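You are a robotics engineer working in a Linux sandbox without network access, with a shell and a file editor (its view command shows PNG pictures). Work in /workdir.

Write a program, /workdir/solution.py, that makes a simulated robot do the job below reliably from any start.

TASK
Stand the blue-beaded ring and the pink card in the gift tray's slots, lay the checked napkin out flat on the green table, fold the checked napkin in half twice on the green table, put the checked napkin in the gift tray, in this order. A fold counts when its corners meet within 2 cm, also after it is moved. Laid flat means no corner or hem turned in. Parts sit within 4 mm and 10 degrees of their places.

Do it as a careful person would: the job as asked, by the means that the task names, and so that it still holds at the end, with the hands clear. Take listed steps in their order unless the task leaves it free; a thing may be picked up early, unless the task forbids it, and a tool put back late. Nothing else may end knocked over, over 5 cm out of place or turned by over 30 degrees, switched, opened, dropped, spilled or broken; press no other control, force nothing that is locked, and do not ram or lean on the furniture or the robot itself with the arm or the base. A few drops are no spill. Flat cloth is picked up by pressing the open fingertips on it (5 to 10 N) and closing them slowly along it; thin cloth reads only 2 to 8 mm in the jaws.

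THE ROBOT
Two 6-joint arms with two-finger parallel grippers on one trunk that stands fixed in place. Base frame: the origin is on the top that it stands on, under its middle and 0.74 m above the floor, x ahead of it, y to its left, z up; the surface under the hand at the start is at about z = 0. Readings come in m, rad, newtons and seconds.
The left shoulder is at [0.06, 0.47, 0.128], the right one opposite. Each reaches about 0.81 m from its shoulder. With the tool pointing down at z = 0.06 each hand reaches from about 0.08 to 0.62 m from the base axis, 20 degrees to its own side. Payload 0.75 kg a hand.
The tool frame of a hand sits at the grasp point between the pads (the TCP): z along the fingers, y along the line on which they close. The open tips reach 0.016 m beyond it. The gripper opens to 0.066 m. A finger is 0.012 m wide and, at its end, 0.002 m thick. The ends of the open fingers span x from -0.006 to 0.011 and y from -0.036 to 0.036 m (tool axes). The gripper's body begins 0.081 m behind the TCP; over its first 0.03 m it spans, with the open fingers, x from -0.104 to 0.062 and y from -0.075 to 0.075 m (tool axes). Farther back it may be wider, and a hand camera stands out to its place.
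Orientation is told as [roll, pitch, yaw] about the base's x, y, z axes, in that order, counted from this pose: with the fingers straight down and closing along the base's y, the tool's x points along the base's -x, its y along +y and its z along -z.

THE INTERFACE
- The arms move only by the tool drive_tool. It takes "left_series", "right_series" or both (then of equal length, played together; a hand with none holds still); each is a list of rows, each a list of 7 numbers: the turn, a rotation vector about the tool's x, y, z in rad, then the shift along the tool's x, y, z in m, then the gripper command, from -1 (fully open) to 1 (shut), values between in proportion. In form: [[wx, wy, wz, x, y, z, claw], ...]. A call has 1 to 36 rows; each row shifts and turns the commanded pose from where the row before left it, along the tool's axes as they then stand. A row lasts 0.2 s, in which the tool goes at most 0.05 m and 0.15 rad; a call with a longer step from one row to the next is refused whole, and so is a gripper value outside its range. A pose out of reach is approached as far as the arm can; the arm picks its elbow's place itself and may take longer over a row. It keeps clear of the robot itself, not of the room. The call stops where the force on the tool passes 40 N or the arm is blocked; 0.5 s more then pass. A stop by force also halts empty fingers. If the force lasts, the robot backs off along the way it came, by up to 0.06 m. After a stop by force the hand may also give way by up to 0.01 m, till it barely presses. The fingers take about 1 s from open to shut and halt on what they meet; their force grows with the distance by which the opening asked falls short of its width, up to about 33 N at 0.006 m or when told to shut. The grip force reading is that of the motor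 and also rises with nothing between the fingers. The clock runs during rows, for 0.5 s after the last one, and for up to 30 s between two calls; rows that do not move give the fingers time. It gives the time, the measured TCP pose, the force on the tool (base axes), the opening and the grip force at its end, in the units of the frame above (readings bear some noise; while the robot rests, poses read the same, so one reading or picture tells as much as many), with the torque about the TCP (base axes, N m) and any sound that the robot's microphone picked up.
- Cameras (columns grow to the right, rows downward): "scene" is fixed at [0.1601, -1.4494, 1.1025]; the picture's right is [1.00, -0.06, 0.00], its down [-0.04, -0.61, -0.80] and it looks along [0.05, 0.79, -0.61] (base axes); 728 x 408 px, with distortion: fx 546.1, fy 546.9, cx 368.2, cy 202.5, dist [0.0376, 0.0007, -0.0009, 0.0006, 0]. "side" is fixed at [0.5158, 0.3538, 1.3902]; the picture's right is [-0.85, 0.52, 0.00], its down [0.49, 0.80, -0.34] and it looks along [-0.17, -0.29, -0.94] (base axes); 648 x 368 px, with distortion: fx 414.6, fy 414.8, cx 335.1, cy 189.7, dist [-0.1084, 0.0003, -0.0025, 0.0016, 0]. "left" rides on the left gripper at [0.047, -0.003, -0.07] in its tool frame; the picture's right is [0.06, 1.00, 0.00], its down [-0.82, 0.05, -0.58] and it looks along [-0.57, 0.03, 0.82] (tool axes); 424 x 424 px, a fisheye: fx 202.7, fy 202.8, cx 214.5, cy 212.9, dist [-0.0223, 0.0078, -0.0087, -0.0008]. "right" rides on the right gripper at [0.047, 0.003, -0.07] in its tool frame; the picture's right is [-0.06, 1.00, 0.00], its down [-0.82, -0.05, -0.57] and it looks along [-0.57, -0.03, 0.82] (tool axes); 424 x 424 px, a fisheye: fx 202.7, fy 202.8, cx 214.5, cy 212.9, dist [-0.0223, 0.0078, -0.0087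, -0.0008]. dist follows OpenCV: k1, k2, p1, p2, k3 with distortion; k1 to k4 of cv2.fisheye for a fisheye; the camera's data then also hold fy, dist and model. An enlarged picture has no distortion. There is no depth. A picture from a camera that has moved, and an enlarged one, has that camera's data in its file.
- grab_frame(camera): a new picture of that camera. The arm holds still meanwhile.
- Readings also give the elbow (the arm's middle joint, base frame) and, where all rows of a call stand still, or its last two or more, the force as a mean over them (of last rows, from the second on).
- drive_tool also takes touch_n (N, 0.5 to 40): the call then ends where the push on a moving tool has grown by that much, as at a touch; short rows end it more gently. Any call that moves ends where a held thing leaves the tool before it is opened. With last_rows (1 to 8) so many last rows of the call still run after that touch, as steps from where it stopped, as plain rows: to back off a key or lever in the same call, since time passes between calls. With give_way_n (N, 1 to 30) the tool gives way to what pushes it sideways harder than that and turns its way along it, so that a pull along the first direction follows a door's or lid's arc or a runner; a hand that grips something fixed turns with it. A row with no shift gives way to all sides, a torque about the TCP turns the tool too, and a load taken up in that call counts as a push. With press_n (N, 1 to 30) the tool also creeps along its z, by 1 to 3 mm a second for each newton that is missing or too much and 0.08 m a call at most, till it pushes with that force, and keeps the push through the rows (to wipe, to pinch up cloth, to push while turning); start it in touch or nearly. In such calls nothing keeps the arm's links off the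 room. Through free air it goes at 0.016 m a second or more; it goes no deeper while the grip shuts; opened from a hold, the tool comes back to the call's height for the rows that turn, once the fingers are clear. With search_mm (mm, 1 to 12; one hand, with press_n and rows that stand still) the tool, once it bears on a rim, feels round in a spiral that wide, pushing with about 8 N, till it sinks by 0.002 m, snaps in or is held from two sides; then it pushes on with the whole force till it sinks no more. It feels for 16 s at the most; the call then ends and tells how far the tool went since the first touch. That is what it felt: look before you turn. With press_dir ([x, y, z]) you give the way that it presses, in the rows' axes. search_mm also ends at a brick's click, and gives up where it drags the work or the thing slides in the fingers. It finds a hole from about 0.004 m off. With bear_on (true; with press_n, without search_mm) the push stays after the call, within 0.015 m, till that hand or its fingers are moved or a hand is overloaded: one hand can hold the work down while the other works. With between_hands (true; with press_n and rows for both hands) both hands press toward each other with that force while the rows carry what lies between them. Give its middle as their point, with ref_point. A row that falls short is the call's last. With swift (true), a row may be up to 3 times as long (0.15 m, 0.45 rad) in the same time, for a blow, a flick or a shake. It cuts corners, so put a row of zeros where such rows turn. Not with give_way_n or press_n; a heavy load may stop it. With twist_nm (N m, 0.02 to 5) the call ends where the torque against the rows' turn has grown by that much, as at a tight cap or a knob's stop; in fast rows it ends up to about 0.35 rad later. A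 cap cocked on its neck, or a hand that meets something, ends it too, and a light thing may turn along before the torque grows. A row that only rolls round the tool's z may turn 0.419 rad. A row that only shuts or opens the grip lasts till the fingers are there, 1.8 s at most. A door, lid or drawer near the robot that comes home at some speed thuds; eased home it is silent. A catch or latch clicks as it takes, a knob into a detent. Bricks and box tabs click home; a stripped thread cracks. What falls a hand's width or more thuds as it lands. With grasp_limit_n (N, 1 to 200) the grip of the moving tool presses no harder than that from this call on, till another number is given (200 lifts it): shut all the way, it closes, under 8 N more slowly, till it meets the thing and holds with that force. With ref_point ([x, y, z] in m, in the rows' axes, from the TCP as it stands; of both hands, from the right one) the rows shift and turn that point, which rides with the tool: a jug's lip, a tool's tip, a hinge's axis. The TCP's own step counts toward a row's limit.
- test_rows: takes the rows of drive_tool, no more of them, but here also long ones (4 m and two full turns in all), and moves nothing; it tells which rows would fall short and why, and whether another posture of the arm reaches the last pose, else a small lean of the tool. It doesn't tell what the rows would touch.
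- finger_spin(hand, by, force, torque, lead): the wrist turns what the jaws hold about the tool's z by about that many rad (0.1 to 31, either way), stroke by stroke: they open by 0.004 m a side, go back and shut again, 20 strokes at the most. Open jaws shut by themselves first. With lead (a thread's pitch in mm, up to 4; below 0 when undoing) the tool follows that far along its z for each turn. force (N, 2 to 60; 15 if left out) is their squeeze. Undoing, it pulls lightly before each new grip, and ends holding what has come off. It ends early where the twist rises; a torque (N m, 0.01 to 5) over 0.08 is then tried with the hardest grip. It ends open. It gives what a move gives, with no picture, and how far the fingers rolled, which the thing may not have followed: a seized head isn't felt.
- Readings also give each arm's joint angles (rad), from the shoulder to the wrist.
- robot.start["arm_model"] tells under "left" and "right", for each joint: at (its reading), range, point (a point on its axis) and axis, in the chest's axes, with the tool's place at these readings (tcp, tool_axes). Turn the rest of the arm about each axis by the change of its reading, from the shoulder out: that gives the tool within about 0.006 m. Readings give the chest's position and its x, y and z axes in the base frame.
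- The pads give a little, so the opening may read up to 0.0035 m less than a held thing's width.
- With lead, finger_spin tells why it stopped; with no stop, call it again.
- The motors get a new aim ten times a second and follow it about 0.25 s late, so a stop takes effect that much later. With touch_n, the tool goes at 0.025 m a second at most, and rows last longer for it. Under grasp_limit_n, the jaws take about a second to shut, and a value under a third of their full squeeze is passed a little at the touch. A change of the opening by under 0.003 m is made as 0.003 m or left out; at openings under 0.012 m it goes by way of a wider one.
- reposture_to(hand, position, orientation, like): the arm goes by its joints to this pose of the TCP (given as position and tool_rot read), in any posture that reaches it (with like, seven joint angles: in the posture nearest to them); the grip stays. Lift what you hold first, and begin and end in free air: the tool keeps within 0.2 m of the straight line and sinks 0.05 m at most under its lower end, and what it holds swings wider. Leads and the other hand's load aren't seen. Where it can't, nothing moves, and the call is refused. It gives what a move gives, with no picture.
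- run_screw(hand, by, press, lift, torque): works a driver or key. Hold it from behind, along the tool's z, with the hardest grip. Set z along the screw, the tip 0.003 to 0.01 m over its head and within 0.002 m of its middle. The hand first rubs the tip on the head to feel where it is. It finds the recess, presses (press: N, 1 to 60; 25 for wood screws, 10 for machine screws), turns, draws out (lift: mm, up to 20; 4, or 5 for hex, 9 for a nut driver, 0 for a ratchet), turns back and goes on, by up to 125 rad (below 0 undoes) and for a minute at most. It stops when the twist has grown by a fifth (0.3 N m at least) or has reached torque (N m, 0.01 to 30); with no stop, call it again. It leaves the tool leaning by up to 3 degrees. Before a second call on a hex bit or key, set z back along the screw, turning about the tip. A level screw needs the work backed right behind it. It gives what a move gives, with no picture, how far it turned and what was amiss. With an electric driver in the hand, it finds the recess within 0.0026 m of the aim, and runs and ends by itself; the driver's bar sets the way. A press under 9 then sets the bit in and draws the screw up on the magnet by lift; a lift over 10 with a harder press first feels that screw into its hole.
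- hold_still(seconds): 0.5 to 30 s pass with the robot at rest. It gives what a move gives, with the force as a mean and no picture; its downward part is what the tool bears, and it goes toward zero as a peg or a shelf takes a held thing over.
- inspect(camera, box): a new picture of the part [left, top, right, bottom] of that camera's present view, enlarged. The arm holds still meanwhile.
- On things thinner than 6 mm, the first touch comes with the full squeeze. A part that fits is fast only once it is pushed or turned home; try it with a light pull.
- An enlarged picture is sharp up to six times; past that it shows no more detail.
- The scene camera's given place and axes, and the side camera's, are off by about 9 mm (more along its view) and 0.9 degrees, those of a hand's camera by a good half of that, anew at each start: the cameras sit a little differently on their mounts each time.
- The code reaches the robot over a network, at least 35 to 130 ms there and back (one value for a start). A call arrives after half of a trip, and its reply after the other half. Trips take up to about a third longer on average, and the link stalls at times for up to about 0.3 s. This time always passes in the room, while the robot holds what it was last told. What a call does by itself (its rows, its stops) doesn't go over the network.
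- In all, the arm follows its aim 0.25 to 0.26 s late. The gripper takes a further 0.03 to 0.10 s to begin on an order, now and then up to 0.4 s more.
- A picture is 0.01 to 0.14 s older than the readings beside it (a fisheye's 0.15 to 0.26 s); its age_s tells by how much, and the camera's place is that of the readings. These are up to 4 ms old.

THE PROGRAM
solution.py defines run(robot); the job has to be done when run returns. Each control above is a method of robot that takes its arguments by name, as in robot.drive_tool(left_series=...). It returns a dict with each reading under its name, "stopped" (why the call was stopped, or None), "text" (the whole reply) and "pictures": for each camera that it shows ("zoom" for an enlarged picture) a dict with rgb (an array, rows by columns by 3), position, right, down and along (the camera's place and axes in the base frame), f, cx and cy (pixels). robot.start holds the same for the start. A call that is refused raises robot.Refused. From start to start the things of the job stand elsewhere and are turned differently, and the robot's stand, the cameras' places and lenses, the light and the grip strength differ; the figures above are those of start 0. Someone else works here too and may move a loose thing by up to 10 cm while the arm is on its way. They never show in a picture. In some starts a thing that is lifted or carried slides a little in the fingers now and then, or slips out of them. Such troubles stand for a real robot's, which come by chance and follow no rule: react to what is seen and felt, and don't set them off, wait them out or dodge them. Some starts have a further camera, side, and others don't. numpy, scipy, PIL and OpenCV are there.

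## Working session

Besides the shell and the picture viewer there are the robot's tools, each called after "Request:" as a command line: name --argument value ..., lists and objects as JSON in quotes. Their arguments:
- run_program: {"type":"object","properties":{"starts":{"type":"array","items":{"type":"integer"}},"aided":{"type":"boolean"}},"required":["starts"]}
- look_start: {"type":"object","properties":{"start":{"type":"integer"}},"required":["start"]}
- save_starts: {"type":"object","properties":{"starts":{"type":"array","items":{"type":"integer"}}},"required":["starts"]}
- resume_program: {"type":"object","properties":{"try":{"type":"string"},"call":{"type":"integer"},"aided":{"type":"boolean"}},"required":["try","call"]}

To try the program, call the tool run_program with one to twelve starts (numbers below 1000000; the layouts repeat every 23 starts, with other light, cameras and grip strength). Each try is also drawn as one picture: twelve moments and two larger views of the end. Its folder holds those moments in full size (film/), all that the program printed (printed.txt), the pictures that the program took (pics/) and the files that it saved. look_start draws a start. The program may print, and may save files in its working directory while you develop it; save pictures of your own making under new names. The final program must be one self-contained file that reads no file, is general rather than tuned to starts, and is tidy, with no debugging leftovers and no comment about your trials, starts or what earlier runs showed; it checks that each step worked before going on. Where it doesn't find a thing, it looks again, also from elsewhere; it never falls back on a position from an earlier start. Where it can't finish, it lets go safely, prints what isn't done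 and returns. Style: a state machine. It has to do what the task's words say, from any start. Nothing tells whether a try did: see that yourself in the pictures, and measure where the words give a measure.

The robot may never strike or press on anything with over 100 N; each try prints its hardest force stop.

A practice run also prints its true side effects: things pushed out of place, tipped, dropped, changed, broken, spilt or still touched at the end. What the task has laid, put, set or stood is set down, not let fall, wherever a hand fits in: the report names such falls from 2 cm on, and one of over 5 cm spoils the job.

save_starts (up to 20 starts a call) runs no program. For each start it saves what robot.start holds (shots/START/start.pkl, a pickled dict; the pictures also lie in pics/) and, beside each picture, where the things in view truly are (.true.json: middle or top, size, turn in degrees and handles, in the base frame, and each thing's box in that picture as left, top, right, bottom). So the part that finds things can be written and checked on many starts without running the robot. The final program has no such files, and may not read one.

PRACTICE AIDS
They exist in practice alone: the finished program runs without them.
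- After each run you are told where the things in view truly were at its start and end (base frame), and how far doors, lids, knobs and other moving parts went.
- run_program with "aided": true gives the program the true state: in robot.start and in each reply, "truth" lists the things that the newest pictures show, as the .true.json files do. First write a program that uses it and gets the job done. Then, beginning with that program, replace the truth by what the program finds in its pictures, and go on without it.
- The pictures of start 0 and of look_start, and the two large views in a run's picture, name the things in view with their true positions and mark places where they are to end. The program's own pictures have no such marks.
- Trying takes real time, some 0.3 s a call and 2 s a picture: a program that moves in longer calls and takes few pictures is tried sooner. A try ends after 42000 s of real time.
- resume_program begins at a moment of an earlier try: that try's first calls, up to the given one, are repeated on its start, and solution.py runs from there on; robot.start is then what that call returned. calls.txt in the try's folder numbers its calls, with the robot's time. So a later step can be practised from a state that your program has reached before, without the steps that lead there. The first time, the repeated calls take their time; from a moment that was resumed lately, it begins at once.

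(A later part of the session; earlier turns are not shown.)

```bash
cd /workdir; ls; wc -l src/* dev/*; cat src/a_head.py src/b_arm.py
```

```text
dev
mont.py
pics
runs
shots
show_truth.py
solution.py
src
start0
      0 src/__pycache__
    100 src/a_head.py
    185 src/b_arm.py
    127 src/c_picture.py
    152 src/d_calib.py
    249 src/e_body.py
    167 src/f_map.py
    198 src/f_things.py
    266 src/g_cloth.py
    216 src/h_parts.py
      0 dev/__pycache__
     83 dev/aided.py
     46 dev/base.py
      3 dev/brief.sh
     58 dev/cam.py
      6 dev/dry.py
      3 dev/dry.sh
     61 dev/edgefit.py
     36 dev/fake.py
     77 dev/fingerfit.py
     17 dev/fric.py
     23 dev/gf2.py
     43 dev/glob_fit.py
     43 dev/harness.py
     25 dev/kin.py
      2 dev/last.sh
     40 dev/parts.py
     20 dev/t_cal.py
     11 dev/t_col.py
     20 dev/t_col2.py
     13 dev/t_col3.py
     29 dev/t_dims.py
      6 dev/t_find.py
      9 dev/t_fing.py
     13 dev/t_fit.py
      8 dev/t_grain.py
      7 dev/t_map.py
     18 dev/t_near.py
     16 dev/t_pat.py
     10 dev/t_plan.py
     19 dev/t_reach.py
     22 dev/t_rect.py
      8 dev/t_view.py
     17 dev/test_calib_offline.py
     21 dev/two.py
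   2493 total
"""Pack the gift tray: ring and card into their slots, napkin spread, folded twice and laid in.

Lengths are in metres and angles in radians, all in the base frame unless a name says otherwise.
A hand's pose has the tool's axes and lies between the fingertips.
"""
import itertools
from collections import namedtuple

import cv2
import numpy as np
from scipy import ndimage
from scipy.optimize import least_squares
from scipy.spatial.transform import Rotation

X, Y, Z = np.eye(3)
OPEN = 0.066                                # widest opening of the jaws
TIP = np.array([0.0035, 0.0, 0.016])        # middle of the fingertips, in the tool frame
DOWN = np.diag([-1.0, 1.0, -1.0])           # tool axes with the fingers straight down


class Trouble(Exception):
    """A step did not work out."""


# ---------------------------------------------------------------------------- geometry

Pose = namedtuple("Pose", "p R")


def norm(v):
    return np.linalg.norm(v, axis=-1)


def unit(v):
    v = np.asarray(v, float)
    return v / np.maximum(norm(v), 1e-12)[..., None]


def rot(w):
    return cv2.Rodrigues(np.asarray(w, float))[0]


def rotvec(R):
    return Rotation.from_matrix(R).as_rotvec()


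def nearest_rotation(M):
    u, _, v = np.linalg.svd(M)
    return u @ v


def wrap(angle, period=2 * np.pi):
    return (angle + period / 2) % period - period / 2


def heading(angle):
    return np.array([np.cos(angle), np.sin(angle), 0.0])


def bearing(v):
    return np.arctan2(v[1], v[0])


def at_height(p, z):
    return np.array([p[0], p[1], z], float)


def attitude(yaw, lean=0.0, toward=None):
    """Tool axes turned by yaw about the vertical, the fingers leaning toward a bearing."""
    toward = yaw if toward is None else toward
    return rot(lean * heading(toward - np.pi / 2)) @ rot(yaw * Z) @ DOWN


def yaw_of(R):
    """The yaw that attitude() takes to give these axes."""
    M = R @ DOWN
    return np.arctan2(M[1, 0] - M[0, 1], M[0, 0] + M[1, 1])


def compose(a, b):
    """Pose b, told in a's axes, in the frame that a is told in."""
    return Pose(a.p + a.R @ b.p, a.R @ b.R)


def inverse(a):
    return Pose(-a.R.T @ a.p, a.R.T)


def shifted(pose, by):
    return Pose(pose.p + by, pose.R)


def blend(a, b, t):
    return Pose(a.p + (b.p - a.p) * t, rot(rotvec(b.R @ a.R.T) * t) @ a.R)


def rectangle(centre, yaw, size, z):
    """Corners, counter-clockwise, of a level rectangle whose first side runs along yaw."""
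    signs = np.array([[-1, -1], [1, -1], [1, 1], [-1, 1]]) * np.asarray(size) / 2
    return at_height(centre, z) + signs @ [heading(yaw), heading(yaw + np.pi / 2)]
from a_head import *

# ---------------------------------------------------------------------------- arms


class Arm:
    """One arm: its kinematics, the errors of its readings, and what it was last told."""

    JOINTS = [0, 1, 3, 4, 5, 6]
    # Spread of the errors: joint zeros, place and tilt of the base, place and turn of the camera.
    SPREAD = np.array([0.03] * 6 + [0.003] * 3 + [0.003] * 2 + [0.006] * 3 + [0.007] * 3)
    STIFFNESS = np.array([200.0, 400.0, 190.0, 50.0, 50.0, 20.0])       # of the joints, N m per rad
    # Balls that enclose the gripper's body and camera: x, y, z from the fingertips, and radius.
    HAND = np.array([[0.045, 0.0, -0.09, 0.025], [-0.09, 0.0, -0.112, 0.022], [-0.045, 0.0, -0.125, 0.035],
                     [0.0, 0.055, -0.12, 0.03], [0.0, -0.055, -0.12, 0.03], [0.0, 0.0, -0.14, 0.045]])
    FINGER = np.array([[-0.005, 0.016, -0.068, 0.026], [-0.003, 0.011, -0.04, 0.018], [-0.001, 0.005, -0.015, 0.011]])
    SOLID = 16                                                          # so many balls come before the fingers'
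    load = np.zeros((0, 4))                                             # balls round what the hand holds

    def __init__(self, start, name):
        self.name = name
        self.side = 1 if name == "left" else -1
        model = start["arm_model"][name]
        chest, axes = np.array(start["chest position"]), np.array(start["chest axes"])
        self.zero = np.array(model["at"])[self.JOINTS]
        self.limits = np.array(model["range"])[self.JOINTS]
        self.points = np.array(model["point"])[self.JOINTS] @ axes + chest
        self.axes = unit(np.array(model["axis"])[self.JOINTS] @ axes)
        R = nearest_rotation((np.array(model["tool_axes"]) @ axes).T)
        self.tool = Pose(np.array(model["tcp"]) @ axes + chest + R @ TIP, R)
        self.shoulder = self.points[1]
        self.errors = np.zeros(len(self.SPREAD))
        self.read(start)
        self.mount = compose(inverse(self.reading), camera_pose(start["pictures"][name]))
        self.bias, self.push = np.zeros(6), np.zeros(3)
        self.width = OPEN if self.gap > OPEN - 0.003 else self.gap
        self.take_reading_as_command()

    def read(self, reply):
        R = Rotation.from_euler("xyz", reply[self.name + "_tool_rot"]).as_matrix() @ DOWN
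        self.reading = Pose(reply[self.name + "_position"] + R @ TIP, R)
        self.q = self.joints_of(self.reading, np.array(reply[self.name + "_joint angles"])[self.JOINTS])
        self.gap = reply[self.name + "_grip_width"]
        self.force = np.array(reply.get(self.name + "_mean force", reply[self.name + "_force"]))

    def take_reading_as_command(self):
        self.command, self.goal, self.way = self.reading, self.q, np.zeros(6)

    def chain(self, q):
        """Tool pose, and a point and the direction of each joint's axis, at these joint angles."""
        R, t = np.eye(3), np.zeros(3)
        points, axes = np.empty((6, 3)), np.empty((6, 3))
        for j in range(6):
            points[j], axes[j] = R @ self.points[j] + t, R @ self.axes[j]
            R = R @ rot(self.axes[j] * (q[j] - self.zero[j]))
            t = points[j] - R @ self.points[j]
        return Pose(R @ self.tool.p + t, R @ self.tool.R), points, axes

    def invert(self, pose, seed):
        """Joint angles next to the seed that come nearest to a pose, and by how much they miss it."""
        q = np.array(seed, float)
        for _ in range(25):
            (p, R), points, axes = self.chain(q)
            miss = np.r_[pose.p - p, 0.2 * rotvec(pose.R @ R.T)]
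            if norm(miss) < 1e-6:
                break
            J = np.r_[np.cross(axes, p - points).T, 0.2 * axes.T]
            step = np.linalg.solve(J.T @ J + 1e-6 * np.eye(6), J.T @ miss)
            q += step * min(1.0, 0.5 / np.abs(step).max())
        return q, norm(miss)

    def joints_of(self, reading, seed):
        q, miss = self.invert(reading, seed)
        return q if miss < 1e-4 and np.abs(q - seed).max() < 0.005 else np.array(seed)

    def pose_at(self, q, errors=None):
        """Where the tool truly is when the joints read q."""
        e = self.errors if errors is None else errors
        p, R = self.chain(q + e[:6])[0]
        tilt = rot([e[9], e[10], 0.0])
        return Pose(self.shoulder + tilt @ (p - self.shoulder) + e[6:9], tilt @ R)

    def mount_with(self, errors):
        return Pose(self.mount.p + errors[11:14], rot(errors[14:17]) @ self.mount.R)

    def camera_at(self, q, errors=None):
        e = self.errors if errors is None else errors
        return compose(self.pose_at(q, e), self.mount_with(e))

    @property
    def parked(self):
        """Joint angles at which the arm is out of the other one's way."""
        return self.solve(self.upright(np.array([0.34, 0.44 * self.side, 0.24]), -0.5 * self.side))

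    @property
    def pose(self):
        return self.pose_at(self.q)

    @property
    def aim(self):
        return self.pose_at(self.goal)

    def balls(self, q):
        """Centres and radii of balls that enclose the arm, its fingers and its load."""
        (p, R), points, axes = self.chain(q + self.errors[:6])
        shoulder, elbow, wrist = points[[1, 2, 4]]
        knee = elbow + 0.06 * np.sign(self.axes[1] @ np.cross(self.tool.p - self.shoulder, Z)) * unit(
            np.cross(axes[1], elbow - shoulder))
        finger = self.FINGER + [0, self.width / 2, 0, 0]
        hand = np.r_[self.HAND, finger, finger * [1, -1, 1, 1], self.load]
        centres = np.r_[np.linspace(shoulder, knee, 5)[1:], np.linspace(elbow, wrist, 6), p + hand[:, :3] @ R.T]
        return centres, np.r_[[0.045] * 10, hand[:, 3]]

    def posture_for(self, pose):
        """A first guess of the joint angles: elbow up, forearm unrolled, wrist bent down."""
        out = pose.p - 0.216 * pose.R[:, 2] - self.shoulder
        sense = self.axes[0, 2]
        q = np.array([sense * bearing(out), 0.0, 1.5, 0.0, 1.5, 0.0])
        R = self.chain(q)[0].R
        swing = np.cross(R[:, 2], pose.R[:, 2])
        R = rot(unit(swing) * np.arctan2(norm(swing), R[:, 2] @ pose.R[:, 2])) @ R
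        q[5] = np.sign(self.axes[5] @ self.tool.R[:, 2]) * rotvec(R.T @ pose.R)[2]
        return q

    def solve(self, pose, seed=None):
        """The joint readings at which the tool truly has this pose, or None if it can't."""
        e = self.errors
        untilt = rot([-e[9], -e[10], 0.0])
        ideal = Pose(self.shoulder + untilt @ (pose.p - self.shoulder - e[6:9]), untilt @ pose.R)
        q, miss = self.invert(ideal, self.posture_for(ideal) if seed is None else seed + e[:6])
        q -= e[:6]
        if seed is None:
            q[5] = wrap(q[5])
        return q if miss < 1e-4 and self.margin(q) > 0 else None

    def upright(self, tip, yaw, least=0.0):
        """The pose at a point that leans outward no more than the arm needs to reach it."""
        upper, fore, hand = norm(np.diff([self.shoulder, self.points[2], self.points[4], self.tool.p], axis=0))
        out, leans = tip - self.shoulder, np.arange(least, 1.75, 0.02)
        far, high = norm(out[:2]) - hand * np.sin(leans), out[2] + hand * np.cos(leans)
        span = np.hypot(far, high)
        dip = np.arccos(np.clip((span ** 2 + fore ** 2 - upper ** 2) / (2 * span * fore), -1, 1))
        bend = np.pi / 2 - leans + np.arctan2(high, far) - dip
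        strain = np.maximum(span - upper - fore + 0.036, 0) * 30 + np.maximum(bend - self.limits[4, 1] + 0.2, 0)
        return Pose(np.asarray(tip, float), attitude(yaw, leans[np.argmin(strain + 0.3 * leans)], bearing(out)))

    def margin(self, q):
        """How far a posture is from the joints' ends, a straight elbow and a straight wrist."""
        ends = min((q - self.limits[:, 0]).min(), (self.limits[:, 1] - q).min()) - 0.05
        return min(ends, q[2] - 0.4, q[4] - 0.2)

    def lead(self, q):
        """By how much the joints' command has to lead them against sag and friction, and to push."""
        (p, _), points, axes = self.chain(q)
        reach = norm((points[4] - self.shoulder)[:2])
        sag = np.array([0.0, -0.05 * reach, -0.0045, 0.0, -0.0015, 0.0])
        friction = np.array([0.0033, 0.009 + 0.018 * reach, 0.006, 0.0025, 0.003, 0.005])
        return self.bias + sag + self.way * friction + np.cross(axes, p - points) @ self.push / self.STIFFNESS

    def learn(self):
        """At rest in free air: take up what the joints that moved fell short of their goal."""
        self.bias = self.bias + np.clip(self.goal - self.q, -0.02, 0.02) * (np.abs(self.way) == 1)
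        self.goal = np.where(np.abs(self.way) == 1, self.q, self.goal)

    def order(self, q, width):
        """The pose to command next, so that the joints go to q, and the gripper's value for this width."""
        self.way = np.clip(self.way + (q - self.goal) / 0.001, -1, 1)
        self.goal, self.width = q, width
        self.command = self.chain(q + self.lead(q))[0]
        return self.command, 1 - 2 * width / OPEN


def drive_row(old, new, claw):
    shift, turn = compose(inverse(old), new)
    return [float(v) for v in np.r_[rotvec(turn), shift + TIP - turn @ TIP, claw]]


def rows_between(a, b, step, turn):
    """How many rows it takes from one pose to another."""
    return int(max(1, np.ceil(norm(b.p - a.p) / step), np.ceil(norm(rotvec(b.R @ a.R.T)) / turn)))


def camera_pose(data):
    axes = np.array([data["right"], data["down"], data["along"]], float)
    return Pose(np.array(data["position"], float), nearest_rotation(axes.T))wc: src/__pycache__: Is a directory
wc: dev/__pycache__: Is a directory
```

```bash
cd /workdir; cat src/c_picture.py src/d_calib.py
```

```text
from b_arm import *

# ---------------------------------------------------------------------------- pictures


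class View:
    """A hand camera's lens at a pose: maps between points and pixels."""

    def __init__(self, data, pose):
        self.p, self.R = pose
        self.focal = np.array([data["f"], data.get("fy", data["f"])])
        self.centre = np.array([data["cx"], data["cy"]])
        self.fisheye = data["dist"] if data.get("model") == "fisheye" else None

    def stretch(self, angle):
        k, a = self.fisheye, np.minimum(angle * angle, 1.7)
        return 1 + a * (k[0] + a * (k[1] + a * (k[2] + a * k[3])))

    def project(self, points):
        c = (np.asarray(points, float) - self.p) @ self.R
        if self.fisheye is None:
            return c[..., :2] / np.maximum(c[..., 2:], 1e-6) * self.focal + self.centre
        angle = np.arctan2(norm(c[..., :2]), c[..., 2])
        return unit(c[..., :2]) * (angle * self.stretch(angle))[..., None] * self.focal + self.centre

    def rays(self, pixels):
        xy = (np.asarray(pixels, float) - self.centre) / self.focal
        if self.fisheye is None:
            return unit(np.concatenate([xy, np.ones_like(xy[..., :1])], -1)) @ self.R.T
        angle = radius = norm(xy)
        for _ in range(8):
            angle = radius / self.stretch(angle)
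        return np.concatenate([unit(xy) * np.sin(angle)[..., None], np.cos(angle)[..., None]], -1) @ self.R.T

    def on_level(self, pixels, z):
        """Where the pixels' rays meet the level z; far away for rays that miss it."""
        rays = self.rays(pixels)
        return self.p + rays * ((z - self.p[2]) / np.minimum(rays[..., 2], -1e-3))[..., None]


class Picture:
    """A hand camera's picture, its colours told relative to the green of the table."""

    def __init__(self, arm, data, green=None):
        self.arm, self.data, self.width = arm, data, arm.gap
        self.q = arm.joints_of(compose(camera_pose(data), inverse(arm.mount)), arm.q)
        rgb = ndimage.gaussian_filter(data["rgb"].astype(np.float32), (0.7, 0.7, 0)) + 2
        self.green = table_green(rgb) if green is None else green
        self.rgb = rgb / self.green.astype(np.float32)
        self.light = self.rgb[..., 1]
        self.red = np.log(self.rgb[..., 0] / self.light)
        self.blue = np.log(self.rgb[..., 2] / self.light)

    def view(self, errors=None):
        return View(self.data, self.arm.camera_at(self.q, errors))

    def view_from_tool(self, errors=None):
        return View(self.data, self.arm.mount_with(self.arm.errors if errors is None else errors))

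    def shows(self, pixels):
        height, width = self.light.shape
        inside = (pixels > 3).all(-1) & (pixels < [width - 4, height - 4]).all(-1)
        if self.data.get("model") == "fisheye":
            inside &= norm(pixels - [self.data["cx"], self.data["cy"]]) < 0.485 * width
        return inside


def table_green(rgb):
    rgb = rgb[::3, ::3].reshape(-1, 3)
    red, blue = np.log(rgb[:, 0] / rgb[:, 1]), np.log(rgb[:, 2] / rgb[:, 1])
    green = (rgb[:, 1] > 70) & (blue < -0.1) & (blue > -0.48) & (red > -0.25) & (red < -0.45 * blue - 0.1)
    return np.median(rgb[green if green.any() else slice(None)], axis=0)


def sample(image, pixels):
    return ndimage.map_coordinates(image, [pixels[..., 1], pixels[..., 0]], order=1, mode="nearest")


def pixels_of(mask):
    return np.argwhere(mask)[:, ::-1].astype(float)


def blobs(mask, least):
    """The connected parts of a mask with at least so many pixels, largest first."""
    labels, count = ndimage.label(mask)
    sizes = np.bincount(labels.ravel(), minlength=count + 1)[1:]
    return [labels == i + 1 for i in np.argsort(-sizes) if sizes[i] >= least]


Outline = namedtuple("Outline", "points along outward")


def straight_outline(a, b, outward, count, trim=0.08):
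    t = np.linspace(trim, 1 - trim, count)[:, None]
    return Outline(a + (b - a) * t, np.tile(unit(b - a), (count, 1)), np.tile(outward, (count, 1)))


def joined(outlines):
    return Outline(*(np.concatenate(part) for part in zip(*outlines)))


Edges = namedtuple("Edges", "pixels normals step")


def find_edges(view, outline, image, reach):
    """Next to each point of an outline, the place where the image rises most steeply outward."""
    start = view.project(outline.points)
    along = unit(view.project(outline.points + 1e-4 * outline.along) - start)
    normals = along[:, ::-1] * [-1, 1]
    normals *= np.sign(((view.project(outline.points + 1e-4 * outline.outward) - start) * normals).sum(1))[:, None]
    offsets = np.arange(-reach - 4, reach + 4.01, 0.5)
    profile = sample(image, start[:, None] + normals[:, None] * offsets[:, None])
    rise = profile[:, 6:] - profile[:, :-6]
    rows, best = np.arange(len(start))[:, None], np.argmax(rise[:, 5:-5], axis=1)[:, None] + 5
    around = np.arange(-5, 6)
    weights = np.maximum(rise[rows, best + around] - rise[rows, best] / 2, 0)
    offset = offsets[best[:, 0] + 3] + 0.5 * (weights @ around) / np.maximum(weights.sum(1), 1e-9)
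    return Edges(start + normals * offset[:, None], normals, rise[rows, best][:, 0])


def edge_misses(view, points, edges):
    return ((view.project(points) - edges.pixels) * edges.normals).sum(1)


def tempered(misses, tolerance):
    """Misses scaled down where they are far beyond a tolerance, so that strays count little in a fit."""
    return np.sign(misses) * tolerance * np.sqrt(np.log1p((misses / tolerance) ** 2))
from c_picture import *

# ---------------------------------------------------------------------------- calibration

TRAY_SIZE = np.array([0.300, 0.250])        # its first side runs from the napkin's bed to the slots
TRAY_RIM = 0.0285                           # height of the rounded rim's outline


def finger_outline(width):
    """Edges of both fingers as their own camera sees them, in the tool frame."""
    edges = [([0.0085, 0.0026, 0.0163], [0.0170, 0.0198, -0.025], [0, 1, 1], 8, 0.1),
             ([0.0085, 0.0001, 0.0163], [-0.0011, 0.0001, 0.0163], [0, -1, 1], 4, 0.25),
             ([-0.0011, 0.0001, 0.0163], [-0.0180, 0.0047, -0.030], [-1, -1, 0], 10, 0.1)]
    return joined(straight_outline((a - TIP + Y * width / 2) * mirror, (b - TIP + Y * width / 2) * mirror,
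                                   mirror * outward, count, trim)
                  for mirror in (np.array([1, 1, 1]), np.array([1, -1, 1]))
                  for a, b, outward, count, trim in edges)


def fit_camera_to_fingers(pictures):
    """Shift an arm's camera till the fingers lie where its pictures show them; returns their edges."""
    first, arm = pictures[0], pictures[0].arm
    backlit = np.minimum(np.percentile([p.light for p in pictures], 80, axis=0), 0.7)
    outline = finger_outline(first.width)
    blurred = ndimage.gaussian_filter(backlit, 2.0)
    view = first.view_from_tool(np.zeros_like(arm.errors))
    steps = np.arange(-0.018, 0.0181, 0.0015)
    shifts = np.array(list(itertools.product(steps, repeat=3)))[:, None]
    contrast = sum(sign * sample(blurred, view.project(outline.points + sign * 0.0012 * outline.outward - shifts))
                   for sign in (1, -1))
    arm.errors[11:14] = shifts[np.argmax(contrast.sum(1)), 0]
    for reach in (5, 2):
        edges = find_edges(first.view_from_tool(), outline, backlit, reach)

        def misses(mount):
            view = first.view_from_tool(np.r_[arm.errors[:11], mount])
            return np.r_[edge_misses(view, outline.points, edges) / 0.2, mount / Arm.SPREAD[11:]]

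        arm.errors[11:] = least_squares(misses, arm.errors[11:], loss="soft_l1", x_scale=0.005).x
    return first, outline.points, edges


def table_outline(table):
    """The table's four edges; table holds its yaw and how far each edge lies along its normal."""
    normals = [heading(table[0] + k * np.pi / 2) for k in range(4)]
    corners = [normals[k] * table[1 + k] + normals[k - 1] * table[1 + (k - 1) % 4] for k in range(4)]
    return joined(straight_outline(corners[k], corners[(k + 1) % 4], normals[k], 40, 0.02) for k in range(4))


def tray_outline(tray):
    """The tray's rim; tray holds its x, y and yaw. Outward is away from the table's green."""
    corners = rectangle(tray, tray[2], TRAY_SIZE + 0.0008, TRAY_RIM)
    return joined(straight_outline(corners[k], corners[(k + 1) % 4], heading(tray[2] + (k + 1) * np.pi / 2), 16)
                  for k in range(4))


def green_edges(picture, outline, reach):
    """Edges where the table's green ends, and which of them are clearly seen."""
    view = picture.view()
    edges = find_edges(view, outline, picture.red, reach)
    near = edges.pixels[:, None] + edges.normals[:, None] * np.arange(-4, 5)[:, None]
    clear = (edges.step > 0.05) & (sample(picture.light, near).min(1) > 0.42) & picture.shows(edges.pixels)
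    clear &= (np.abs(sample(picture.red, near[:, 0])) < 0.04) & (np.abs(sample(picture.blue, near[:, 0])) < 0.05)
    return edges, clear


def tray_edges(picture, tray, reach):
    outline = tray_outline(tray)
    edges, clear = green_edges(picture, outline, reach)
    return edges, clear & (((picture.view().p - outline.points) * outline.outward).sum(1) > 0.01)


def is_table(picture):
    return (np.abs(picture.red) < 0.05) & (np.abs(picture.blue) < 0.06) & (picture.light > 0.3)


def is_navy(picture):
    return (picture.blue > 0.6) & (picture.light < 0.7) & (picture.light > 0.15)


def is_pink(picture):
    return (picture.red > 0.65) & (picture.blue > 0.3) & (picture.light > 0.2)


def guess_table(pictures):
    """Rough edges of the table, from how far its green reaches in the pictures."""
    seen = [p.view().on_level(pixels_of(ndimage.binary_erosion(is_table(p), iterations=2))[::5], 0)
            for p in pictures]
    table = [0.0]
    for k in range(4):
        normal = heading(k * np.pi / 2)
        reaches = []
        for picture, points in zip(pictures, seen):
            camera = picture.view().p
            points = points[norm(points - camera) < 3 * camera[2]]
            if len(points) > 100:
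                reaches.append(np.percentile(points @ normal, 99.7))
        table.append(np.sort(reaches)[-2:].mean())
    return np.array(table)


def guess_tray(pictures):
    """Rough x, y and yaw of the tray, from the picture that shows its two slotted blocks best."""
    best, tray = 0, None
    for picture in pictures:
        view = picture.view()
        found = [[view.on_level(pixels_of(blob), 0.03) for blob in blobs(mask, 60)[:4]]
                 for mask in (is_navy(picture), is_pink(picture))]
        for navy, pink in itertools.product(*found):
            areas = [cv2.contourArea(cv2.convexHull(block[:, :2].astype(np.float32))) for block in (navy, pink)]
            a, b = navy.mean(0), pink.mean(0)
            score = min(len(navy), len(pink)) / (0.1 + abs(norm(a - b) - 0.115) / 0.01)
            if 0.08 < norm(a - b) < 0.15 and min(areas) > 0.002 and max(areas) < 0.007 and score > best:
                yaw = bearing(a - b) - np.pi / 2
                best, tray = score, np.r_[((a + b) / 2 - 0.122 * heading(yaw))[:2], yaw]
    return tray


def calibrate(arms, pictures, tray):
    """Fit the arms' errors, the table's edges and the tray's place to the pictures.

    Returns the table, the tray and the typical miss in pixels."""
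    fingers = [fit_camera_to_fingers([p for p in pictures if p.arm is arm]) for arm in arms]
    size = len(Arm.SPREAD)
    x = np.r_[np.concatenate([arm.errors for arm in arms]), guess_table(pictures), tray]
    prior = np.r_[np.zeros(2 * size), x[2 * size:]]
    spread = np.r_[Arm.SPREAD, Arm.SPREAD, [0.1] * 8]

    def split(x):
        return {arms[0]: x[:size], arms[1]: x[size:2 * size]}, x[2 * size:-3], x[-3:]

    def misses(x):
        errors, table, tray = split(x)
        points = np.r_[table_outline(table).points, tray_outline(tray).points]
        parts = [edge_misses(p.view(errors[p.arm]), points[clear], edges) / 0.5 for p, clear, edges in seen]
        parts += [edge_misses(p.view_from_tool(errors[p.arm]), tips, edges) / 0.15 for p, tips, edges in fingers]
        return np.r_[tempered(np.concatenate(parts), tolerance), (x - prior) / spread]

    for reach, tolerance in ((24, 8), (14, 4), (7, 2), (3, 1), (2, 1)):
        errors, table, tray = split(x)
        seen = []
        for picture in pictures:
            found, clear = zip(green_edges(picture, table_outline(table), reach), tray_edges(picture, tray, reach))
            clear = np.concatenate(clear)
            seen.append((picture, clear, Edges(*(np.concatenate(part)[clear] for part in zip(*found)))))
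        fit = least_squares(misses, x, x_scale=spread, max_nfev=6)
        x = fit.x
        errors, table, tray = split(x)
        for arm in arms:
            arm.errors = errors[arm].copy()
    count = sum(clear.sum() for _, clear, _ in seen)
    return table, tray, 0.5 * np.median(np.abs(fit.fun[:count]))
```

```bash
cd /workdir; cat src/e_body.py
```

```text
from d_calib import *

# ---------------------------------------------------------------------------- motion

ROW_SHIFT, ROW_TURN, ROWS = 0.038, 0.125, 36    # longest row that is planned, and rows in a call
CEILING = 0.075                                 # hands that travel keep above this

Box = namedtuple("Box", "centre yaw size top")
Choice = namedtuple("Choice", "cost pose q")


class Stopped(Trouble):
    """The robot ended a move early."""


def box_distance(box, points):
    local = (points - at_height(box.centre, 0)) @ rot(box.yaw * Z)
    beyond = np.abs(local) - [box.size[0] / 2, box.size[1] / 2, box.top]
    return norm(np.maximum(beyond, 0)) + np.minimum(beyond.max(-1), 0)


class Room:
    """What the arms have to keep clear of. Walls may rise from the table's far and left edges."""

    def __init__(self):
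        self.table = np.array([0.0, 0.72, 0.57, 0.07, 0.6])
        self.boxes = {"mast": Box(-0.02 * X, 0.0, (0.09, 0.045), 1.0),
                      "mast's foot": Box(np.zeros(3), 0.0, (0.1, 0.1), 0.1)}

    def distance(self, points, skip=()):
        """How far points are from the walls and the things on the table."""
        gaps = [self.table[1 + k] - 0.005 - points @ heading(self.table[0] + k * np.pi / 2) for k in (0, 1)]
        return np.min(gaps + [box_distance(box, points) for name, box in self.boxes.items() if name not in skip], axis=0)

    def on_table(self, points):
        """How far points are inside the table's edges."""
        return np.min([self.table[1 + k] - points @ heading(self.table[0] + k * np.pi / 2) for k in range(4)], axis=0)

    def clearance(self, balls, floor=0.0, skip=()):
        """Least gap of an arm's balls to the room; its fingers may touch the table, but no raised floor."""
        centres, radii = balls
        above = (centres[:, 2] - radii - floor)[:None if floor else Arm.SOLID]
        return min((self.distance(centres, skip) - radii).min(), above.min())


def gap_between(balls, others):
    return (norm(balls[0][:, None] - others[0]) - balls[1][:, None] - others[1]).min()


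class Body:
    """Moves both arms by poses that the hands truly are to have, and takes pictures."""

    def __init__(self, robot):
        self.robot = robot
        self.left, self.right = self.arms = [Arm(robot.start, name) for name in ("left", "right")]
        self.room = Room()
        self.greens = {}

    def other(self, arm):
        return self.right if arm is self.left else self.left

    def note(self, reply):
        for arm in self.arms:
            arm.read(reply)
        return reply

    def synchronise(self, arm):
        """Make the arm's commanded pose known, by sending it to where it is."""
        p, R = arm.reading
        turn = Rotation.from_matrix(R @ DOWN).as_euler("xyz")
        arm.take_reading_as_command()
        self.note(self.robot.reposture_to(hand=arm.name, position=(p - R @ TIP).tolist(),
                                          orientation=turn.tolist(), like=np.insert(arm.q, 2, 0.0).tolist()))

    def clearance(self, postures, floor=0.0, skip=()):
        """Least gap of the arms at these joint angles to the room and to the other arm."""
        balls = {arm: arm.balls(postures.get(arm, arm.goal)) for arm in self.arms}
        gaps = [self.room.clearance(balls[arm], floor, skip) for arm in postures]
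        return min(gaps if "arms" in skip else gaps + [gap_between(*balls.values()) - 0.01])

    def ranked(self, arm, poses, costs=None, skip=()):
        """Those poses that the arm has reach and room for, with their cost and joint angles, easiest first."""
        choices = []
        for pose, cost in zip(poses, np.zeros(len(poses)) if costs is None else costs):
            q = arm.solve(pose)
            room = -1 if q is None else self.room.clearance(arm.balls(q), skip=skip)
            if room > 0.003:
                cost += (np.exp(-room / 0.015) + np.exp(-arm.margin(q) / 0.15) + 0.5 * (1 + pose.R[2, 2])
                         + 0.05 * norm(q - arm.goal) + 0.03 * q[5] ** 2)
                choices.append(Choice(cost, pose, q))
        return sorted(choices, key=lambda choice: choice.cost)

    def play(self, tracks, free=True, **options):
        """Run tracks, each a list of joint angles and openings; a short one waits at its end."""
        series = {arm: [] for arm in tracks}
        for i in range(max(len(track) for track in tracks.values())):
            steps = {arm: (arm.command, *arm.order(*track[min(i, len(track) - 1)])) for arm, track in tracks.items()}
            parts = max(rows_between(old, new, 0.047, 0.145) for old, new, _ in steps.values())
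            for arm, (old, new, claw) in steps.items():
                poses = [blend(old, new, k / parts) for k in range(parts + 1)]
                series[arm] += [drive_row(a, b, claw) for a, b in zip(poses, poses[1:])]
        for first in range(0, max(map(len, series.values())), ROWS):
            reply = self.note(self.robot.drive_tool(
                **{arm.name + "_series": rows[first:first + ROWS] for arm, rows in series.items()}, **options))
            if reply["stopped"] or "approached as far as" in reply["text"]:
                for arm in tracks:
                    arm.push = np.zeros(3)
                    self.synchronise(arm)
                raise Stopped(reply["stopped"] or "a row fell short")
        for arm in tracks if free else ():
            arm.learn()

    def plan(self, paths, starts, step=ROW_SHIFT, skip=()):
        """Joint angles, row by row, that take the hands in straight lines through equally long lists of poses."""
        corners = {arm: [arm.pose_at(starts[arm])] + list(path) for arm, path in paths.items()}
        least = min(0.0, self.clearance(starts, skip=skip) - 0.002)
        rows = [starts]
        for k in range(min(map(len, paths.values()))):
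            count = max(rows_between(*corner[k:k + 2], step, ROW_TURN) for corner in corners.values())
            for t in np.arange(1, count + 1) / count:
                poses = {arm: blend(*corner[k:k + 2], t) for arm, corner in corners.items()}
                rows.append({arm: arm.solve(pose, rows[-1][arm]) for arm, pose in poses.items()})
                if any(q is None for q in rows[-1].values()) or self.clearance(rows[-1], skip=skip) < least:
                    raise Trouble(f"no way through {[pose.p.round(2).tolist() for pose in poses.values()]}")
        return {arm: [row[arm] for row in rows[1:]] for arm in paths}

    def run(self, plans, widths=None, rest=0, **options):
        self.play({arm: [(q, (widths or {}).get(arm, arm.width)) for q in plan + plan[-1:] * rest]
                   for arm, plan in plans.items()}, **options)

    def follow(self, paths, step=ROW_SHIFT, skip=(), **options):
        self.run(self.plan(paths, {arm: arm.goal for arm in paths}, step, skip), **options)

    def move(self, poses, **options):
        self.follow({arm: [pose] for arm, pose in poses.items()}, **options)

    def swing(self, stops):
        """Joint angles, row by row, that pass through these postures with each joint at an even pace."""
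        rows = []
        for a, b in zip(stops, stops[1:]):
            ways = [[arm.pose_at(q) for q in np.linspace(a[arm], b[arm], 7)] for arm in a]
            pace = max(max(norm(v.p - u.p) / ROW_SHIFT, norm(rotvec(v.R @ u.R.T)) / ROW_TURN)
                       for way in ways for u, v in zip(way, way[1:]))
            count = max(1, int(np.ceil(6 * pace)))
            rows += [{arm: a[arm] + (b[arm] - a[arm]) * (i + 1) / count for arm in a} for i in range(count)]
        return rows

    def detours(self, starts, ends):
        """Lists of postures to pass through, the simplest first."""
        def raised(postures, by):
            found = {arm: arm.solve(arm.upright(pose.p + by * Z, yaw_of(pose.R)), q)
                     for arm, q in postures.items() for pose in [arm.pose_at(q)]}
            return {arm: postures[arm] if q is None else q for arm, q in found.items()}

        yield []
        for by in (0.06, 0.15):
            first, last = raised(starts, by), raised(ends, by)
            yield from ([first], [last], [first, last])
            for arm in starts if len(starts) > 1 else ():
                yield [first, {**first, arm: last[arm]}, last]
        aside = {arm: np.r_[arm.parked[:5], (starts[arm][5] + ends[arm][5]) / 2] for arm in starts}
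        for arm in starts:
            yield [first, {**first, arm: aside[arm]}, {**last, arm: aside[arm]}, last]
        yield [first, aside, last]
        rng = np.random.default_rng(0)
        for _ in range(60):
            via = {arm: (first[arm] + last[arm]) / 2 + rng.normal(0, 0.35, 6) * [1, 1, 1, 0.5, 1, 1] for arm in starts}
            if all(arm.margin(q) > 0 for arm, q in via.items()):
                yield from ([via], [first, via, last])

    def travel(self, postures, widths=None, rest=1, skip=()):
        """Take the arms to these joint angles by a way that is well clear of everything."""
        starts = {arm: arm.goal for arm in postures}
        at_start, at_end = (self.clearance(stop, CEILING, skip) - 0.003 for stop in (starts, postures))
        for vias in self.detours(starts, postures):
            rows = self.swing([starts, *vias, postures])
            if all(self.clearance(row, CEILING, skip) > min(0.02, at_start + 0.003 * i,
                                                            at_end + 0.003 * (len(rows) - 1 - i))
                   for i, row in enumerate(rows)):
                return self.run({arm: [row[arm] for row in rows] for arm in postures}, widths, rest)
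        raise Trouble("no free way for the arms")

    def alone(self, arm, q):
        """Postures for this arm at q, with the other one out of the way."""
        return {arm: q, self.other(arm): self.other(arm).parked}

    def settle(self, poses, tolerance=0.001, tries=3, skip=()):
        """Move in free air, and correct till the fingertips are within a tolerance."""
        for _ in range(tries):
            poses = {arm: pose for arm, pose in poses.items() if norm(arm.pose.p - pose.p) > tolerance}
            if poses:
                self.move(poses, rest=1, skip=skip)

    def bear_down(self, arms, force):
        """From just above, lower the fingertips till they sink no more, and press with this force."""
        for arm in arms:
            arm.push = -force * Z
        for _ in range(10):
            heights = {arm: arm.pose.p[2] for arm in arms}
            self.play({arm: [(arm.goal, arm.width)] * 2 for arm in arms}, free=False)
            arms = [arm for arm in arms if heights[arm] - arm.pose.p[2] > 0.0008]
            if not arms:
                return
            for arm in arms:
                sunk = shifted(arm.chain(arm.goal)[0], (arm.pose.p[2] - heights[arm]) * Z)
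                arm.goal = arm.invert(sunk, arm.goal)[0]
        raise Trouble("the fingertips found nothing to bear on")

    def grip(self, widths, pace=None, **options):
        """Set the openings; with a pace, by about so much in each row."""
        count = 1 if pace is None else max(1, int(max(abs(w - arm.width) for arm, w in widths.items()) / pace))
        self.play({arm: [(arm.goal + 0.0003 * ((count - 1 - i) % 2), arm.width + (w - arm.width) * (i + 1) / count)
                         for i in range(count)] for arm, w in widths.items()}, free=False, **options)

    def look(self, arm):
        data = self.robot.grab_frame(camera=arm.name)["pictures"][arm.name]
        return Picture(arm, data, self.greens.get(arm))

    def zoom(self, arm, point, radius):
        """An enlarged picture of a ball around a point."""
        view = View(self.robot.start["pictures"][arm.name], arm.camera_at(arm.q))
        half = view.focal[0] * np.arctan2(radius, norm(point - view.p))
        box = np.clip(view.project(point) + [[-half], [half]], 0, 2 * view.centre.min())
        data = self.robot.inspect(camera=arm.name, box=[int(v) for v in box.ravel()])["pictures"]["zoom"]
        return Picture(arm, data, self.greens.get(arm))


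# Tips' x, y (toward the arm's own side) and z, the tool's yaw (inward) and lean, and the lean's bearing.
SURVEY = {"left": [(0.38, 0.33, 0.24, 0.3, 0.0, 0.3), (0.33, 0.34, 0.18, -0.9, 0.0, 0.0),
                   (0.36, 0.25, 0.16, 0.9, -0.3, 0.9), (0.30, 0.22, 0.20, 2.3, -0.1, 0.9),
                   (0.24, 0.12, 0.17, 2.6, 0.2, 2.0), (0.33, 0.00, 0.20, 1.5, 0.35, 1.2),
                   (0.42, -0.08, 0.15, 1.3, 0.75, 1.0), (0.27, -0.12, 0.16, 1.0, 0.7, 1.2)],
          "right": [(0.36, 0.16, 0.22, 0.9, 0.3, 0.9), (0.27, 0.14, 0.17, 2.4, 0.0, 0.9),
                    (0.26, 0.36, 0.24, 0.0, -0.2, 0.5), (0.38, 0.30, 0.14, -0.7, 0.0, 0.0),
                    (0.31, 0.32, 0.17, 0.9, -0.35, 0.6), (0.45, 0.36, 0.19, 0.1, -0.1, 0.3),
                    (0.33, 0.42, 0.20, -1.4, 0.2, -0.8), (0.42, 0.42, 0.13, 2.0, 0.3, 1.5)]}


def survey(body):
    """Pictures of the table from a round of postures."""
    pictures = []
    for stop in zip(*(SURVEY[arm.name] for arm in body.arms)):
        postures = {}
        for arm, (x, y, z, yaw, lean, toward) in zip(body.arms, stop):
            postures[arm] = arm.solve(Pose(np.array([x, arm.side * y, z]),
                                           attitude(-arm.side * yaw, lean, -arm.side * toward)))
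        body.travel(postures, widths=dict.fromkeys(body.arms, OPEN))
        pictures += [body.look(arm) for arm in body.arms]
    return pictures
```

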